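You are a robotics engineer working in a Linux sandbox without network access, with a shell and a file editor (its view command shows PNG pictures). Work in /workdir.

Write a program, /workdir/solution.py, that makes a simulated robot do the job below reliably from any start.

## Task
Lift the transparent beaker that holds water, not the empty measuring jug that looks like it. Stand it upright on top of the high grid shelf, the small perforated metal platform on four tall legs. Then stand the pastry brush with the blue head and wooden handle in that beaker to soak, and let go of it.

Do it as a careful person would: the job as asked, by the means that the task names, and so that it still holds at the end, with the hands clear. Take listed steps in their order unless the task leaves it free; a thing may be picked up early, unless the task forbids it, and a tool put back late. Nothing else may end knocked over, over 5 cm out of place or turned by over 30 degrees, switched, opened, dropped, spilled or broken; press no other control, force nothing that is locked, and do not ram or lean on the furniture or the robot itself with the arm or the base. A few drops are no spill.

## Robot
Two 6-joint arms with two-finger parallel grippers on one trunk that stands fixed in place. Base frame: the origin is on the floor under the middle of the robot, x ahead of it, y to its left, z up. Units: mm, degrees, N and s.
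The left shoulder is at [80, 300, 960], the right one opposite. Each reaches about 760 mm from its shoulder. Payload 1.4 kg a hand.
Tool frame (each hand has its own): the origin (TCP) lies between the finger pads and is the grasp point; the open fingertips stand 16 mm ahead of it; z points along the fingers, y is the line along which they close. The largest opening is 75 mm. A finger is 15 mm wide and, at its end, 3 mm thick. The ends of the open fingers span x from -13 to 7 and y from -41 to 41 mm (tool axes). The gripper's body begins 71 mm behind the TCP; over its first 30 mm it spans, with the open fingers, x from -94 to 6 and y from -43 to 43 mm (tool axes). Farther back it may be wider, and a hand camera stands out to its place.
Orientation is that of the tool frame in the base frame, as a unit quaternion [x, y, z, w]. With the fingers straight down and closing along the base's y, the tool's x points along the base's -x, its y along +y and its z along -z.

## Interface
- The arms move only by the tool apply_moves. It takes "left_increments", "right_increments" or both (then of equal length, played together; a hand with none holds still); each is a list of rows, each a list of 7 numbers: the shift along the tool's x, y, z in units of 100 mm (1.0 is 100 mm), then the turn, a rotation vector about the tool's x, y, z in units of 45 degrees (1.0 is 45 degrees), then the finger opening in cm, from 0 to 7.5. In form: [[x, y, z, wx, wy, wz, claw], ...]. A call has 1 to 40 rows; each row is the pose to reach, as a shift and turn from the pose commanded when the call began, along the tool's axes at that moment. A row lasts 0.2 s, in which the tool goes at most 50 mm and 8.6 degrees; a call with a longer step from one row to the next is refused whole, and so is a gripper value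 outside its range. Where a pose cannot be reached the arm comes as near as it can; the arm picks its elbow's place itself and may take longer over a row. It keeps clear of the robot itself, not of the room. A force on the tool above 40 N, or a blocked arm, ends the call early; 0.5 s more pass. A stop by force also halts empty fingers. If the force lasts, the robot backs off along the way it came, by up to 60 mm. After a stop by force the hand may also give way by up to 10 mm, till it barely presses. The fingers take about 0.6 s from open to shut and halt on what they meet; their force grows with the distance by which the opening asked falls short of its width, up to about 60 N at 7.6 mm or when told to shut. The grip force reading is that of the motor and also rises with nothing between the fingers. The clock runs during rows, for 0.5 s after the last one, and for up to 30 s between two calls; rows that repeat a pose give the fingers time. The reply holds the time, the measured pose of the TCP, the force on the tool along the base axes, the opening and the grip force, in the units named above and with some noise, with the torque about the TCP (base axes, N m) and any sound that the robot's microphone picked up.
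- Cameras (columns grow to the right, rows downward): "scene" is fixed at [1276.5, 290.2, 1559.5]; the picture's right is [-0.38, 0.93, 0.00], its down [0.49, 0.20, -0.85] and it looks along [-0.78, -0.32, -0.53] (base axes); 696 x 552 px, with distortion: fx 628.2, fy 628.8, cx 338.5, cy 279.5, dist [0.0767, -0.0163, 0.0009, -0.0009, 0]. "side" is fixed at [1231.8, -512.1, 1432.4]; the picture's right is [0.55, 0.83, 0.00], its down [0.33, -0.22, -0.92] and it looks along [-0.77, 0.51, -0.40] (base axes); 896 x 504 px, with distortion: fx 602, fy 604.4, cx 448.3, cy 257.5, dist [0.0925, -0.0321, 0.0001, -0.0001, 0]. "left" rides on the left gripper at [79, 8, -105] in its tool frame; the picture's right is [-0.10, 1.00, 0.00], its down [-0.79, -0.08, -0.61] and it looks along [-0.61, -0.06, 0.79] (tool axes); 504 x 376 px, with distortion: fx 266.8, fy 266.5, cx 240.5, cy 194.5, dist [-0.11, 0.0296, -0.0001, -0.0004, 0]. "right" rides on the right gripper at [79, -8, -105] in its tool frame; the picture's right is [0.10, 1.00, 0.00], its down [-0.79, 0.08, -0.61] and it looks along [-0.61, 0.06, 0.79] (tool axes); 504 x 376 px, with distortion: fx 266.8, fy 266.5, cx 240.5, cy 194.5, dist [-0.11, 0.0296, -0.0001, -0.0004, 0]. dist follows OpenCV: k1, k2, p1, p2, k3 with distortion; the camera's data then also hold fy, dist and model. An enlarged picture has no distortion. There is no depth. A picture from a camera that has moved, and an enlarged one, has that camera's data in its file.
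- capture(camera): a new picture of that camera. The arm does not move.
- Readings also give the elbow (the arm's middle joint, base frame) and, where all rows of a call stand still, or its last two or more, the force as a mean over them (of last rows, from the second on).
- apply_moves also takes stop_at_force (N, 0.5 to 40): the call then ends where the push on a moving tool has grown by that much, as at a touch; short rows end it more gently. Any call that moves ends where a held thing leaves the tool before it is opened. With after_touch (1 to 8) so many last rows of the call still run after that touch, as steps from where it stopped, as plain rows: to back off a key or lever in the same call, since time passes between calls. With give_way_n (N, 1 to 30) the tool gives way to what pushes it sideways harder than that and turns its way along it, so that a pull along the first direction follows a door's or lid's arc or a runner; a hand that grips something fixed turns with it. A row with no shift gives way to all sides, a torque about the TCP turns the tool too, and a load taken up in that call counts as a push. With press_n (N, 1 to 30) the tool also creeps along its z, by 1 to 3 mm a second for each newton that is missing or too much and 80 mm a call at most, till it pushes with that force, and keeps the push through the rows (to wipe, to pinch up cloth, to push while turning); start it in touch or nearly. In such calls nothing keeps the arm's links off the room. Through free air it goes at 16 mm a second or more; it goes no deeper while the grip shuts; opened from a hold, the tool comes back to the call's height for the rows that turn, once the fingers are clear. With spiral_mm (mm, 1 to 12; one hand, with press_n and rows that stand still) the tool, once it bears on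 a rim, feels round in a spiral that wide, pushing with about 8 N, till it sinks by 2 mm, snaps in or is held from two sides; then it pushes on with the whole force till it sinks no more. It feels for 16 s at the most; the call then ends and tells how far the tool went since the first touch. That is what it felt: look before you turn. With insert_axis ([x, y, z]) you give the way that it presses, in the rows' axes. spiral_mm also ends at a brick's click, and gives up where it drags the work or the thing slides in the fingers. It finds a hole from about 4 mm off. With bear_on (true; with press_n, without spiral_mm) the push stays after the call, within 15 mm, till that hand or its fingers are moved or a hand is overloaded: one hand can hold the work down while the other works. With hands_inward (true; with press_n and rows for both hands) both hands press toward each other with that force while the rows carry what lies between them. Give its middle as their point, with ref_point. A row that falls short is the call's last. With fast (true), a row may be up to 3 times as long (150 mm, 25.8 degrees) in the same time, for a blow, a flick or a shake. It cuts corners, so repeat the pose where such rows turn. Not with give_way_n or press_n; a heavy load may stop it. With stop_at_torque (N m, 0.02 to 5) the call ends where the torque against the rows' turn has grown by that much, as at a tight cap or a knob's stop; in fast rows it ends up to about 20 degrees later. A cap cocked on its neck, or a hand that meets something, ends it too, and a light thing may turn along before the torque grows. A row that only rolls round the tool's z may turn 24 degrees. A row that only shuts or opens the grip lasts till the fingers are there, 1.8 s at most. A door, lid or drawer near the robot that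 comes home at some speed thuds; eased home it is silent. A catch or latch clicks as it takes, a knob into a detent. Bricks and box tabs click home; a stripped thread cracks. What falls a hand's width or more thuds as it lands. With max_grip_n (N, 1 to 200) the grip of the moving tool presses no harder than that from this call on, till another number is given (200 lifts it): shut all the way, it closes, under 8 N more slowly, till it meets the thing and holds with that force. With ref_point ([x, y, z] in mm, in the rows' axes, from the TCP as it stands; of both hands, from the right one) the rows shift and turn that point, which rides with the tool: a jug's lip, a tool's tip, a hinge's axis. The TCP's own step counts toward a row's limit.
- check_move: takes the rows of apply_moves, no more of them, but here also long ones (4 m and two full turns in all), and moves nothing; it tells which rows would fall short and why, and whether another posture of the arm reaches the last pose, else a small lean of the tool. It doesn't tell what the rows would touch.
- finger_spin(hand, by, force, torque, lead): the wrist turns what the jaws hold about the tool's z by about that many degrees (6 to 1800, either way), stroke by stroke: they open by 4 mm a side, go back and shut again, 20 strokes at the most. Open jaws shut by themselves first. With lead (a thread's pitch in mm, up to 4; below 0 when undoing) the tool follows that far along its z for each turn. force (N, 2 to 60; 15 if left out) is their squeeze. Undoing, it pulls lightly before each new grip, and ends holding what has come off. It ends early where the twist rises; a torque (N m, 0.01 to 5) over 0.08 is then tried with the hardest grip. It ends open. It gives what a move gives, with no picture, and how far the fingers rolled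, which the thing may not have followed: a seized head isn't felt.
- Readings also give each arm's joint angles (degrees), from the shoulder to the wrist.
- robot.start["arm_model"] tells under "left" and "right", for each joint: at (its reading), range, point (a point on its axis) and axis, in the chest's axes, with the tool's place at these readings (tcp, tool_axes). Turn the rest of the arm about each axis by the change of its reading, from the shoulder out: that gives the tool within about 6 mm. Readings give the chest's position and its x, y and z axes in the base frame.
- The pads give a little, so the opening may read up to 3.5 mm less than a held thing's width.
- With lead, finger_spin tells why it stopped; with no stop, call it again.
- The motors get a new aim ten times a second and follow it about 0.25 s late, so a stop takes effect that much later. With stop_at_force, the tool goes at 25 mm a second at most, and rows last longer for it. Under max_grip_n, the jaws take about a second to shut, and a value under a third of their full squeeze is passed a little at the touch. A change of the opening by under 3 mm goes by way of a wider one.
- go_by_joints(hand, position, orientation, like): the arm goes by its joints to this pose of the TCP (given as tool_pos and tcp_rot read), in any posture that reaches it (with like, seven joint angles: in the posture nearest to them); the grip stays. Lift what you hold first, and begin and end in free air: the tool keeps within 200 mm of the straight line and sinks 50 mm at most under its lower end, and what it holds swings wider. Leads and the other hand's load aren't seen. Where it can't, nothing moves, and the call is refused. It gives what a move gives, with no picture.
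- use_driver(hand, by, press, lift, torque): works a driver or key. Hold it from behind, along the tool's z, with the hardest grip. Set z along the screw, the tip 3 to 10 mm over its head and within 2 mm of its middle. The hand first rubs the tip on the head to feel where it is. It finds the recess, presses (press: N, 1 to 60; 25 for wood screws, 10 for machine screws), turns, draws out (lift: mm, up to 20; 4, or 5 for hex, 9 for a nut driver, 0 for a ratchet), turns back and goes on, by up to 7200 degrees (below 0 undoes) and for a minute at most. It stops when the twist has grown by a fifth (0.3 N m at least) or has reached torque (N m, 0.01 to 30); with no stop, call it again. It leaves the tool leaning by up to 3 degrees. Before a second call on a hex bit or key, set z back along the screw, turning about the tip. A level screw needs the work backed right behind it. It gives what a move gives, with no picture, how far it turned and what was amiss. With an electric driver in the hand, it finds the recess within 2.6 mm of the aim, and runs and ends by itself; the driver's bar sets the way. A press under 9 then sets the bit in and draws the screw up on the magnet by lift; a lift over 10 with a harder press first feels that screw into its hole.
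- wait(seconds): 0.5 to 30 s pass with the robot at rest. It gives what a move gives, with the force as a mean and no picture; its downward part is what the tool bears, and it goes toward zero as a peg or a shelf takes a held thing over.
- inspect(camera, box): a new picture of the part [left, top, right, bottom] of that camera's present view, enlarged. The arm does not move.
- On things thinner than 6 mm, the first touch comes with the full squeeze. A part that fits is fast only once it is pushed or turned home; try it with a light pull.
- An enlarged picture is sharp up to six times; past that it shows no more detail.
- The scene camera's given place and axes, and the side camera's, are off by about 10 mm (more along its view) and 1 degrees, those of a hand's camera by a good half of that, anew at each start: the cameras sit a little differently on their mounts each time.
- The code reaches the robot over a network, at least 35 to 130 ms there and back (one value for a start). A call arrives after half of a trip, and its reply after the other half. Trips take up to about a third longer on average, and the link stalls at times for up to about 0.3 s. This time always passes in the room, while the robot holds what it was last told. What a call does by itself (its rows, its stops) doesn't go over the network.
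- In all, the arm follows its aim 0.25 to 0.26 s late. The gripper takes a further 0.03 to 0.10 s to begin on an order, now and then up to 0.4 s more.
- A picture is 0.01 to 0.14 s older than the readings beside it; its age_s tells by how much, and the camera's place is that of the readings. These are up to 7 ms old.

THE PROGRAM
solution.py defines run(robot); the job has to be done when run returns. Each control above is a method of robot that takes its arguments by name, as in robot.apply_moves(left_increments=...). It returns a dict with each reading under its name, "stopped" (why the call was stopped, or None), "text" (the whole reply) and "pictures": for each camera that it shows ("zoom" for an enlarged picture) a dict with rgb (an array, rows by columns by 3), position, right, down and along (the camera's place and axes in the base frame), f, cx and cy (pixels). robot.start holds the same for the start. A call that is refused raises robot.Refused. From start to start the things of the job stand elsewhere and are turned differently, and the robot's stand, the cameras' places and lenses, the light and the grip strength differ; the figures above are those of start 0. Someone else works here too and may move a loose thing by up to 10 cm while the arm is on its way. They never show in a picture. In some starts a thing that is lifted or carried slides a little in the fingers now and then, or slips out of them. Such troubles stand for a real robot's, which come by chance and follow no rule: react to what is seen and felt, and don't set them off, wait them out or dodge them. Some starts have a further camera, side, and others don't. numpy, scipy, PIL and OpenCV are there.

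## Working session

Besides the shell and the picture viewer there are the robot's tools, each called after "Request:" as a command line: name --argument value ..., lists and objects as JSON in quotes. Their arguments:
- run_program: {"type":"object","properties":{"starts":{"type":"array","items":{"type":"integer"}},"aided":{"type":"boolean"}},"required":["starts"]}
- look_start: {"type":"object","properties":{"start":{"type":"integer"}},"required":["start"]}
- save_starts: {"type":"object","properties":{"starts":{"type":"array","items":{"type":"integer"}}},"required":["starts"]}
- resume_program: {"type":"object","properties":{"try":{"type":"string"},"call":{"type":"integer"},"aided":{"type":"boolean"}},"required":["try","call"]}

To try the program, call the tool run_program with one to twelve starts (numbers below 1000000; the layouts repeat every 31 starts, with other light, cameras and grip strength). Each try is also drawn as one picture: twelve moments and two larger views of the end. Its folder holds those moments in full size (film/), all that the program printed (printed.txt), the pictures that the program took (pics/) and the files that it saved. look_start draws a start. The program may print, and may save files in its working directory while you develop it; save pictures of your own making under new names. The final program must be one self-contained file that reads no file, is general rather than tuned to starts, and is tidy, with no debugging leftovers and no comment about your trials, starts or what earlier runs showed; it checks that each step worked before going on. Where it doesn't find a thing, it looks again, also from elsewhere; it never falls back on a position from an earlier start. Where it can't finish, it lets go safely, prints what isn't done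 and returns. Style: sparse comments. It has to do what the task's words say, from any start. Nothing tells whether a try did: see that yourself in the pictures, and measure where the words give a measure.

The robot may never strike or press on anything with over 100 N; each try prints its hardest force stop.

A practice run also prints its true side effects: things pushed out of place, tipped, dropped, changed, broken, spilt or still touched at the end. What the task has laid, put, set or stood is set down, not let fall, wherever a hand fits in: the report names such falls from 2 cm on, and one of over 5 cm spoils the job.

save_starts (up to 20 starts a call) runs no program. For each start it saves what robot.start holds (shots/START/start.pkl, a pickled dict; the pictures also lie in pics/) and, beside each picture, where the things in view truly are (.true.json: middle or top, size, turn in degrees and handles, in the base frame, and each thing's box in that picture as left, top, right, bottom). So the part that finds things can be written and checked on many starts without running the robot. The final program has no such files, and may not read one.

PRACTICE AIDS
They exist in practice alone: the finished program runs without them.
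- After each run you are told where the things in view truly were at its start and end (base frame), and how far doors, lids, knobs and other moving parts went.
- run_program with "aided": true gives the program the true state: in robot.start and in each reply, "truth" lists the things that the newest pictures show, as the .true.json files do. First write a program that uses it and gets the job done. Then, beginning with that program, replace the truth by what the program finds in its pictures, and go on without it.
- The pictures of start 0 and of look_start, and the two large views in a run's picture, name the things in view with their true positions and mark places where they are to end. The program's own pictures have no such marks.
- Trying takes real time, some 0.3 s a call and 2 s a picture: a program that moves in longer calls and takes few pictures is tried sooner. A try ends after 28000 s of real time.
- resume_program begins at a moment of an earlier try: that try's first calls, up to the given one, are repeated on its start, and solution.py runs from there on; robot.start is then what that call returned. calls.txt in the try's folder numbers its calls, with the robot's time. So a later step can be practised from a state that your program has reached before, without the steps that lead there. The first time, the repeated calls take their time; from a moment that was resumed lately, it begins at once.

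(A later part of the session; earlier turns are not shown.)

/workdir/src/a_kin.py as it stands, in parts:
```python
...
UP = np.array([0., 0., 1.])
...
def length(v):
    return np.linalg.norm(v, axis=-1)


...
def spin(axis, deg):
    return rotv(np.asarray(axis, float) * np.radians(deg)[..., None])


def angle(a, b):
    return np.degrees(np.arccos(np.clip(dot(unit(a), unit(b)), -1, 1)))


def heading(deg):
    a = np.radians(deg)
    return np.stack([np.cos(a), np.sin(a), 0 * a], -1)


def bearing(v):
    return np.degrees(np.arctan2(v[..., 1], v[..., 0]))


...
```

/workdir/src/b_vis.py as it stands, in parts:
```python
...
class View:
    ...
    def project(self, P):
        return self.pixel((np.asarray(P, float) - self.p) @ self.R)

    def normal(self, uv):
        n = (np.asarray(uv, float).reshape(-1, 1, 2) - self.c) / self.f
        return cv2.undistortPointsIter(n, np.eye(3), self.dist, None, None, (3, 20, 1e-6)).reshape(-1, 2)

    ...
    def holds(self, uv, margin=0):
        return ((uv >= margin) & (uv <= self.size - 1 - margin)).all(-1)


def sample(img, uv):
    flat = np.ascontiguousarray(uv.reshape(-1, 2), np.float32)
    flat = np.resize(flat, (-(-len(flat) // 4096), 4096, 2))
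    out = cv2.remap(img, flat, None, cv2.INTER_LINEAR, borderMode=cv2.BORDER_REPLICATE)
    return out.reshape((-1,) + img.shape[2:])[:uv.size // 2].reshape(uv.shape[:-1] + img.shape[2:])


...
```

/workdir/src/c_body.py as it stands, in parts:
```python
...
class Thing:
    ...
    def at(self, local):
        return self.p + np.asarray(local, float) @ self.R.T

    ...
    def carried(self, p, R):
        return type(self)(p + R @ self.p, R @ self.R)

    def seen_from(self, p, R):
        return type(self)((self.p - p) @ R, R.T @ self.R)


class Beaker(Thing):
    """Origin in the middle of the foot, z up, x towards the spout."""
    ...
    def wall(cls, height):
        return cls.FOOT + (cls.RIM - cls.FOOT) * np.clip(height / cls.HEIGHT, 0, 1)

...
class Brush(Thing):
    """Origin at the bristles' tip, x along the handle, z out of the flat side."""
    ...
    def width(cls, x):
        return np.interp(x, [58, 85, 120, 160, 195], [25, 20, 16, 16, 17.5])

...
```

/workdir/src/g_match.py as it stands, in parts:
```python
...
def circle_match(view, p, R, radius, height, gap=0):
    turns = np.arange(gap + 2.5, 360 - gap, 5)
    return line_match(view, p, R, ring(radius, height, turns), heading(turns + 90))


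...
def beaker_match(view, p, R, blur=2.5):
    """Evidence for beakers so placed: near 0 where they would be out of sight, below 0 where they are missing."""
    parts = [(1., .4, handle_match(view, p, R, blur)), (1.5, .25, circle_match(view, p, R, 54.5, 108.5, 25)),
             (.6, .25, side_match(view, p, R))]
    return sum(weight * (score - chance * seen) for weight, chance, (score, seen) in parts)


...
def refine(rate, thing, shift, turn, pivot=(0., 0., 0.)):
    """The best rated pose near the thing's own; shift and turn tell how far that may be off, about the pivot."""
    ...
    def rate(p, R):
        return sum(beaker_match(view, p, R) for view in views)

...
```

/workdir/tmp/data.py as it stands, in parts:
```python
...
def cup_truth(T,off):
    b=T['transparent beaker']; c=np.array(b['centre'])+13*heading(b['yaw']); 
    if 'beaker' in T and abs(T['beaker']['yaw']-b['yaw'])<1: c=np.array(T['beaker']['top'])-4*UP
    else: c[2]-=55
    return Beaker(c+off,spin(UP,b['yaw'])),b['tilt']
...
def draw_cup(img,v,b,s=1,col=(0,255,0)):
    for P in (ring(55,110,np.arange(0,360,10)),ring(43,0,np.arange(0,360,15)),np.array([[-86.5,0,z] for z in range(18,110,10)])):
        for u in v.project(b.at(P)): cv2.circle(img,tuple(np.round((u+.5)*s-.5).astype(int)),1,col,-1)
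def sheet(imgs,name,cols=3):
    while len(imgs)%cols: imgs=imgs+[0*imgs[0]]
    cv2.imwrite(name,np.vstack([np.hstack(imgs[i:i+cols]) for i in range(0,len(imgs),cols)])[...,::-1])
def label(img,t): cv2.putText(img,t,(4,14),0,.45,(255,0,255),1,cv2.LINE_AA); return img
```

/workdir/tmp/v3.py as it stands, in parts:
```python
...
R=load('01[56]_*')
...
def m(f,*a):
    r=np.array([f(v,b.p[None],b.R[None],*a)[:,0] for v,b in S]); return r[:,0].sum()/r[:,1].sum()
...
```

```bash
cd /workdir && cat > tmp/v5.py <<'EOF'
from v3 import *
np.set_printoptions(precision=1)
rng=np.random.default_rng(1); imgs=[]
for n,D,V in R:
    for v in V:
        if v.tag!='check': continue
        b,tilt=cup_truth(v.T,D['off']); rate=lambda p,R:beaker_match(v,p,R,1.5)
        E=[];ev=[]
        for k in range(4):
            s=Beaker(b.p+rng.normal(size=3)*[2.5,2.5,1.5],b.R@spin(UP,rng.normal()*1.5))
            f=refine(rate,s,[4,4,3],[0,0,1.5]); c=f.at((v.tool[0]-b.p)@b.R*[1,1,1])-v.tool[0]; E.append(c@spin(UP,bearing(v.tool[1][:,2]))); ev.append(rate(f.p[None],f.R[None])[0])
        far=[]
        for k in range(8):
            s=Beaker(b.p+heading(45*k)*rng.uniform(30,90),b.R@spin(UP,rng.normal()*20)); g=refine(rate,s,[4,4,3],[0,0,1.5]); far.append(rate(g.p[None],g.R[None])[0])
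        parts=[m(v,f.p[None],f.R[None],*a)[:,0] for m,a in ((handle_match,(1.5,)),(circle_match,(54.5,108.5,25)),(side_match,()))]
        print(n,'open',round(v.opening),'q3',round(v.read[2]),'off',np.mean(E,0),'sd',np.std(E,0),'ev %.2f far %.2f'%(min(ev),max(far)),' '.join('%.2f/%.2f'%tuple(p) for p in parts))
        im=v.rgb.copy(); draw_cup(im,v,f); imgs.append(label(im,n))
sheet(imgs[10::2][:9],'tmp/m.png',3)
EOF
python tmp/v5.py
```

```text
015_start0 open 34 q3 79 off [-1.  -1.7  0.4] sd [0.5 0.7 0.1] ev 0.68 far 0.30 0.98/1.00 0.05/0.46 0.55/0.91
015_start0 open 34 q3 57 off [-1.4  1.  -1. ] sd [0.  0.2 0.1] ev 0.69 far -0.03 0.99/1.00 -0.04/0.16 0.62/0.92
015_start0 open 34 q3 99 off [-0.9 -3.7  0.1] sd [0.6 0.8 0. ] ev 0.72 far 0.35 0.99/1.00 0.06/0.43 0.57/0.94
015_start0 open 34 q3 86 off [-1.  -1.7  0.7] sd [2.  0.6 0.5] ev 0.76 far -0.16 1.00/1.00 0.02/0.25 0.61/0.91
015_start28 open 34 q3 76 off [ 2.5 -5.7  0.5] sd [0.4 0.4 0. ] ev 0.87 far -0.17 0.98/1.00 0.24/0.81 0.64/1.00
015_start28 open 34 q3 44 off [ 2.5 -1.9  1.6] sd [0.5 0.1 0.2] ev 0.65 far -0.11 0.97/1.00 0.04/0.40 0.51/0.91
015_start3 open 34 q3 58 off [3.6 0.6 1.9] sd [3.1 1.7 0.2] ev 0.61 far 0.25 0.99/1.00 0.20/0.86 0.36/1.00
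015_start3 open 34 q3 35 off [0.1 0.4 1.2] sd [0.2 0.6 0.1] ev 0.71 far 0.39 1.00/1.00 0.17/0.75 0.47/1.00
015_start5 open 34 q3 97 off [ 2.  -2.4  0.4] sd [1.5 0.8 0.1] ev 1.09 far 0.46 0.99/1.00 0.41/0.79 0.58/1.00
015_start5 open 34 q3 81 off [ 0.8 -0.4  0.4] sd [0.4 0.3 0.1] ev 1.10 far -0.08 0.99/1.00 0.33/0.58 0.59/0.80
016_start16 open 24 q3 52 off [ 1.4 -0.1  0.6] sd [0.1 0.7 0. ] ev 1.25 far 0.95 0.99/1.00 0.66/1.00 0.27/0.52
016_start16 open 24 q3 46 off [3.3 0.7 3.7] sd [0. 0. 0.] ev 0.82 far 0.13 0.78/0.85 0.37/0.76 0.34/0.59
016_start18 open 24 q3 49 off [-0.1 -0.1 -0.2] sd [1.  1.3 0.1] ev 0.97 far 0.47 0.50/0.50 0.64/1.00 0.28/0.35
016_start18 open 24 q3 33 off [ 4.5 -2.2  0.2] sd [0.4 0.1 0.1] ev 0.98 far 0.45 0.64/0.65 0.56/0.92 0.26/0.32
016_start18 open 24 q3 46 off [ 0.6 -2.6 -0.3] sd [0.3 0.7 0. ] ev 0.94 far 0.12 0.50/0.50 0.69/1.00 0.21/0.41
016_start18 open 24 q3 30 off [ 0.5 -2.9 -0.3] sd [1.5 0.3 0.6] ev 1.08 far 0.22 0.70/0.70 0.62/0.92 0.27/0.29
016_start18 open 24 q3 48 off [ 5.  -1.5 -0.9] sd [0.3 1.9 0.1] ev 0.58 far 0.56 0.00/0.00 0.61/0.92 0.15/0.29
016_start18 open 24 q3 40 off [-0.4  1.3 -0.8] sd [2.  0.3 0.1] ev 0.27 far 0.25 0.00/0.00 0.29/0.60 0.20/0.38
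016_start2 open 24 q3 51 off [0.5 0.7 5.1] sd [1.8 1.1 0.1] ev 0.54 far 0.27 0.00/0.00 0.57/1.00 0.28/0.44
016_start2 open 24 q3 33 off [-0.5 -0.7  5.5] sd [1.8 0.1 0.1] ev 0.39 far -0.01 0.00/0.00 0.43/0.76 0.26/0.35
016_start2 open 24 q3 58 off [ 3.5 -4.3  0.9] sd [1.8 0.5 0.1] ev 0.74 far 0.76 0.00/0.00 0.71/1.00 0.23/0.44
016_start2 open 24 q3 52 off [2.  1.7 6.7] sd [0.5 0.2 0.1] ev 0.69 far 0.19 0.00/0.00 0.54/0.77 0.47/0.71
016_start21 open 24 q3 46 off [-2.5  2.8 -0.5] sd [2.  0.9 0.1] ev 0.87 far 0.69 0.00/0.00 0.74/1.00 0.43/0.56
016_start21 open 24 q3 52 off [-0.8  2.8 -0.8] sd [0.8 0.1 0.1] ev 0.67 far 0.23 0.00/0.00 0.62/0.89 0.46/0.53
016_start26 open 24 q3 47 off [ 1.3  0.1 -0. ] sd [0.4 0.3 0.1] ev 0.82 far 0.61 0.81/1.00 0.46/1.00 0.30/0.47
016_start26 open 24 q3 37 off [3.1 1.6 0. ] sd [0.5 0.2 0.1] ev 0.92 far 0.60 0.83/1.00 0.42/0.71 0.40/0.68
016_start9 open 24 q3 50 off [-2.7  1.1 -1. ] sd [0.6 0.1 0. ] ev 1.15 far 0.87 0.63/0.70 0.74/0.98 0.21/0.24
016_start9 open 24 q3 38 off [ 2.2  2.  -0.4] sd [2.3 0.9 0.8] ev 1.04 far 0.55 0.80/0.90 0.54/0.82 0.26/0.35
016_start9 open 24 q3 46 off [ 7.5 -1.2 -2.2] sd [3.8 2.8 0.4] ev 0.76 far 0.62 0.69/1.00 0.58/1.00 0.29/0.62
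016_start9 open 24 q3 40 off [ 4.1 -2.9 -0.5] sd [0.  0.  0.2] ev 0.93 far 0.06 0.77/1.00 0.52/0.91 0.47/0.88
```

```bash
cd /workdir && cat > tmp/v6.py <<'EOF'
from v3 import *
np.set_printoptions(precision=1)
rng=np.random.default_rng(1); imgs=[]
for n,D,V in R:
    for v in V:
        if v.tag=='check':
            b,tilt=cup_truth(v.T,D['off']); rate=lambda p,R:beaker_match(v,p,R,1.5)
            f=refine(rate,b,[4,4,3],[0,0,1.5]); held=f.seen_from(*v.tool); gp=(v.tool[0]-f.p)@f.R
        if v.tag not in('raised','hover'): continue
        b,tilt=cup_truth(v.T,D['off']); rate=lambda p,R:beaker_match(v,p,R,1.5)
        s=held.carried(*v.tool)
        f=refine(rate,s,[4,4,7],[3,3,3],gp); g2=(v.tool[0]-f.p)@f.R
        print(n,v.tag,'open %.1f'%v.opening,'grip',gp,'slid',g2-gp,'tilt %.0f/%d'%(angle(f.R[:,2],UP),tilt),'err',f.p-b.p,'ev %.2f -> %.2f'%(rate(s.p[None],s.R[None])[0],rate(f.p[None],f.R[None])[0]))
        im=v.rgb.copy(); draw_cup(im,v,f); imgs.append(label(im,n))
EOF
python tmp/v6.py
```

```text
015_start0 raised open 17.3 grip [-88.7  -2.2  68.4] slid [-1.9  1.3 -0.2] tilt 2/1 err [ 0.3 -1.7 -1.7] ev 0.46 -> 0.69
015_start0 raised open 17.8 grip [-84.7   0.9  69.3] slid [-0.2  0.1  0.4] tilt 2/0 err [-1.1 -0.3  1.7] ev 0.69 -> 0.82
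015_start0 hover open 17.5 grip [-84.7   0.9  69.3] slid [ 2.8 -1.6 -0.1] tilt 9/8 err [-1.3 -2.3 -2.4] ev 0.14 -> 0.83
015_start28 raised open 17.4 grip [-88.7   2.3  65. ] slid [-1.5 -2.1 -2.8] tilt 1/1 err [-6.6 -4.9 32.1] ev 0.44 -> 0.76
015_start28 hover open 17.4 grip [-88.7   2.3  65. ] slid [-0.4 -1.8 -2.9] tilt 2/0 err [-3.2 -3.9 -2.7] ev 0.45 -> 0.81
015_start3 raised open 17.9 grip [-86.7   0.3  73.3] slid [-1.8 -2.2 -2.2] tilt 3/3 err [0.8 0.8 1.4] ev -0.23 -> 0.63
015_start3 hover open 17.8 grip [-86.7   0.3  73.3] slid [-1.6 -2.2 -2.4] tilt 2/3 err [ 1.  -1.2  1.9] ev -0.16 -> 0.58
015_start5 raised open 17.4 grip [-86.8   1.   69.1] slid [0.7 0.3 0.7] tilt 2/1 err [-3.5  0.2 -2.9] ev 0.69 -> 1.00
015_start5 hover open 17.4 grip [-86.8   1.   69.1] slid [-1.2  1.5 -0.1] tilt 1/1 err [-2.7  0.7 -2.4] ev 0.74 -> 0.87
016_start16 raised open 7.4 grip [-46.6 -26.5  93.6] slid [ 1.9 -0.3  0.3] tilt 1/1 err [4.1 2.7 3.1] ev -0.05 -> 1.01
016_start16 hover open 7.3 grip [-46.6 -26.5  93.6] slid [2.5 1.2 1.1] tilt 2/1 err [ 1.4 -0.4  1.8] ev 0.05 -> 1.12
016_start18 raised open 4.3 grip [-45.   25.5 114. ] slid [-2.4  3.2 -1.8] tilt 5/5 err [-0.9 -2.1 -1.3] ev 0.24 -> 1.08
016_start18 hover open 4.3 grip [-45.   25.5 114. ] slid [-2.6  3.6 -2.1] tilt 5/5 err [-2.4 -0.8 -0.4] ev 0.26 -> 1.13
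016_start18 raised open 5.6 grip [ 38.4  33.3 100.8] slid [-1.8  1.1  1.8] tilt 4/5 err [-0.7  0.3  0. ] ev 0.20 -> 0.40
016_start18 hover open 5.6 grip [ 38.4  33.3 100.8] slid [-2.5  2.4  1.8] tilt 4/5 err [-0.8  1.9  0.4] ev 0.24 -> 0.52
016_start2 raised open 2.3 grip [ 46.3  25.6 113.4] slid [-2.5  3.7  9.3] tilt 5/8 err [ -2.6 -11.4   1.1] ev -0.31 -> 0.36
016_start2 hover open 2.3 grip [ 46.3  25.6 113.4] slid [-3.5  5.   6.1] tilt 7/9 err [-0.8 -2.8  0. ] ev -0.27 -> 0.47
016_start2 raised open 2.0 grip [22.6 46.4 93.7] slid [ 2.   1.  -2.1] tilt 6/4 err [-4.4 -0.8 29.7] ev -0.04 -> 0.26
016_start21 raised open 6.2 grip [ 41.3 -38.9 106.6] slid [-2.6  1.7  0.3] tilt 1/1 err [ 2.1  4.1 -0.9] ev 0.38 -> 0.57
016_start21 hover open 6.1 grip [ 41.3 -38.9 106.6] slid [-3.  -0.2 -1.6] tilt 2/1 err [ 1.9  1.6 -1.2] ev 0.29 -> 0.67
016_start26 raised open 8.5 grip [ -6.7 -51.6  97.3] slid [ 0.8 -0.  -1. ] tilt 1/2 err [2.8 0.7 1.3] ev 0.40 -> 0.87
016_start26 hover open 8.2 grip [ -6.7 -51.6  97.3] slid [ 1.1 -0.3 -0.4] tilt 1/2 err [ 2.4 -1.8  0.1] ev 0.74 -> 0.94
016_start9 raised open 6.0 grip [-33.  -39.2 106.7] slid [ 2.8 -3.9 -1.8] tilt 2/3 err [6.3 1.  0.5] ev 0.21 -> 0.56
016_start9 hover open 5.9 grip [-33.  -39.2 106.7] slid [ 2.7 -2.9 -0.9] tilt 3/3 err [ 3.7  1.5 -0.2] ev 0.13 -> 0.74
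016_start9 raised open 5.9 grip [ 36.6 -43.4  97.9] slid [-3.5  2.  -0.5] tilt 2/2 err [2.1 0.3 0.9] ev -0.19 -> 1.15
016_start9 hover open 6.3 grip [ 36.6 -43.4  97.9] slid [-3.7  1.1 -1.2] tilt 2/2 err [ 1.8 -3.1 -0.1] ev -0.00 -> 1.21
```

```bash
cd /workdir && cat > tmp/v7.py <<'EOF'
from v3 import *
np.set_printoptions(precision=2)
for n,D,V in R:
    groups=[]; cur=[]
    for v in V+[None]:
        if v is not None and v.tag=='find': cur.append(v)
        elif cur: groups.append((cur,cur[0].T)); cur=[]
    for vs,T in groups:
        b,tilt=cup_truth(T,D['off'])
        if tilt>3: continue
        f=refine(lambda p,R:sum(beaker_match(v,p,R) for v in vs),b,[3,3,1],[0,0,3]); p,Rr=f.p[None],f.R[None]
        zs=np.arange(16,84,2)
        L=np.array([[circle_match(v,p,Rr,Beaker.wall(z)-2,z)[:,0] for v in vs] for z in zs]); s=L[...,0].sum(1)/(L[...,1].sum(1)+.2)
        c=s[3:-3]-(s[:-6]+s[6:])/2
        print(n,'peak %.2f at %d null %.2f | contrast %.2f at %d null %.2f'%(s.max(),zs[s.argmax()],s[zs>48].max(),c.max(),zs[3:-3][c.argmax()],c[zs[3:-3]>48].max()))
EOF
python tmp/v7.py
```

```text
015_start0 peak 0.38 at 30 null 0.16 | contrast 0.18 at 30 null 0.04
015_start0 peak 0.25 at 30 null 0.19 | contrast 0.15 at 30 null 0.05
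015_start0 peak 0.39 at 30 null 0.23 | contrast 0.14 at 30 null 0.10
015_start28 peak 0.34 at 30 null 0.11 | contrast 0.17 at 30 null 0.04
015_start28 peak 0.40 at 30 null 0.14 | contrast 0.22 at 30 null 0.04
015_start3 peak 0.37 at 30 null 0.27 | contrast 0.19 at 30 null 0.13
015_start3 peak 0.33 at 30 null 0.19 | contrast 0.22 at 30 null 0.06
015_start5 peak 0.29 at 28 null 0.24 | contrast 0.09 at 28 null 0.06
015_start5 peak 0.44 at 30 null 0.14 | contrast 0.17 at 30 null 0.03
016_start16 peak 0.41 at 30 null 0.14 | contrast 0.25 at 30 null 0.05
016_start16 peak 0.36 at 30 null 0.27 | contrast 0.20 at 30 null 0.09
016_start18 peak 0.46 at 30 null 0.13 | contrast 0.22 at 28 null 0.06
016_start18 peak 0.33 at 28 null 0.15 | contrast 0.18 at 30 null 0.03
016_start18 peak 0.25 at 26 null 0.08 | contrast 0.06 at 72 null 0.06
016_start18 peak 0.49 at 30 null 0.24 | contrast 0.27 at 30 null 0.10
016_start2 peak 0.42 at 30 null 0.20 | contrast 0.26 at 30 null 0.10
016_start2 peak 0.33 at 28 null 0.12 | contrast 0.17 at 28 null 0.06
016_start21 peak 0.28 at 32 null 0.23 | contrast 0.12 at 32 null 0.07
016_start21 peak 0.27 at 28 null 0.24 | contrast 0.13 at 28 null 0.10
016_start26 peak 0.40 at 30 null 0.11 | contrast 0.20 at 30 null 0.02
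016_start26 peak 0.44 at 30 null 0.22 | contrast 0.22 at 30 null 0.09
016_start9 peak 0.41 at 28 null 0.17 | contrast 0.21 at 28 null 0.04
016_start9 peak 0.38 at 28 null 0.18 | contrast 0.13 at 28 null 0.11
016_start9 peak 0.40 at 30 null 0.24 | contrast 0.14 at 30 null 0.08
```

```bash
cd /workdir && cat > tmp/b1.py <<'EOF'
from v3 import *
imgs=[]
for n,D,V in R:
    r=D['T']['pastry brush']; e=heading(r['yaw']); b=Brush(np.array(r['centre'])+103*e-.5*UP+D['off'],spin(UP,r['yaw']+180))
    best=None
    for v in V:
        P=b.at([[0,0,0],[206,0,0],[100,0,0]]); uv=v.project(P)
        if v.holds(uv,5).all() and (sample(v.free,uv)>.9).all():
            L=length(uv[0]-uv[1])
            if best is None or L>best[0]: best=L,v
    if best:
        v=best[1]; im=v.rgb.copy()
        x=np.r_[0,20,40,58,58,85,120,160,195,206]; w=np.r_[[17.5]*4,Brush.width(x[4:])/2]
        for u in v.project(b.at(np.r_[np.c_[x,w,0*x],np.c_[x,-w,0*x]])): cv2.circle(im,tuple(np.round(u).astype(int)),1,(0,255,0),-1)
        L=np.log(v.rgb+15.); c=lambda P:sample(L.astype(np.float32),v.project(b.at(P))).mean(0)
        h=c([[x,y,5] for x in (10,30,50) for y in (-8,0,8)]); w=c([[x,0,4] for x in range(70,180,10)]); t=c([[x,y,-5] for x in range(70,180,10) for y in (-30,30)])
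        print(n,'head B-R %.2f B-G %.2f'%(h[2]-h[0],h[2]-h[1]),'handle R-G %.2f G-B %.2f L %.2f'%(w[0]-w[1],w[1]-w[2],w.mean()),'table R-G %.2f G-B %.2f L %.2f'%(t[0]-t[1],t[1]-t[2],t.mean()))
        imgs.append(label(im,n))
sheet(imgs[:9],'tmp/m.png',3)
EOF
python tmp/b1.py
```

```text
015_start0 head B-R 0.35 B-G 0.24 handle R-G 0.23 G-B 0.42 L 5.01 table R-G 0.20 G-B 0.45 L 5.06
015_start28 head B-R 0.32 B-G 0.25 handle R-G 0.24 G-B 0.35 L 5.24 table R-G 0.18 G-B 0.43 L 5.24
015_start3 head B-R 0.21 B-G 0.13 handle R-G 0.20 G-B 0.35 L 5.20 table R-G 0.10 G-B 0.30 L 5.30
015_start5 head B-R 0.22 B-G 0.18 handle R-G 0.27 G-B 0.41 L 4.98 table R-G 0.21 G-B 0.47 L 5.09
016_start16 head B-R 0.52 B-G 0.34 handle R-G 0.18 G-B 0.33 L 5.04 table R-G 0.12 G-B 0.37 L 5.19
016_start18 head B-R -0.15 B-G -0.07 handle R-G 0.12 G-B 0.15 L 5.00 table R-G 0.19 G-B 0.31 L 5.08
016_start2 head B-R 0.53 B-G 0.34 handle R-G 0.17 G-B 0.33 L 5.01 table R-G 0.12 G-B 0.39 L 5.11
016_start21 head B-R 0.07 B-G 0.01 handle R-G -0.05 G-B -0.00 L 5.28 table R-G -0.05 G-B 0.00 L 5.25
016_start26 head B-R 0.39 B-G 0.26 handle R-G 0.20 G-B 0.32 L 5.03 table R-G 0.14 G-B 0.39 L 5.12
016_start9 head B-R 0.40 B-G 0.27 handle R-G 0.19 G-B 0.34 L 4.99 table R-G 0.14 G-B 0.39 L 5.09
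```

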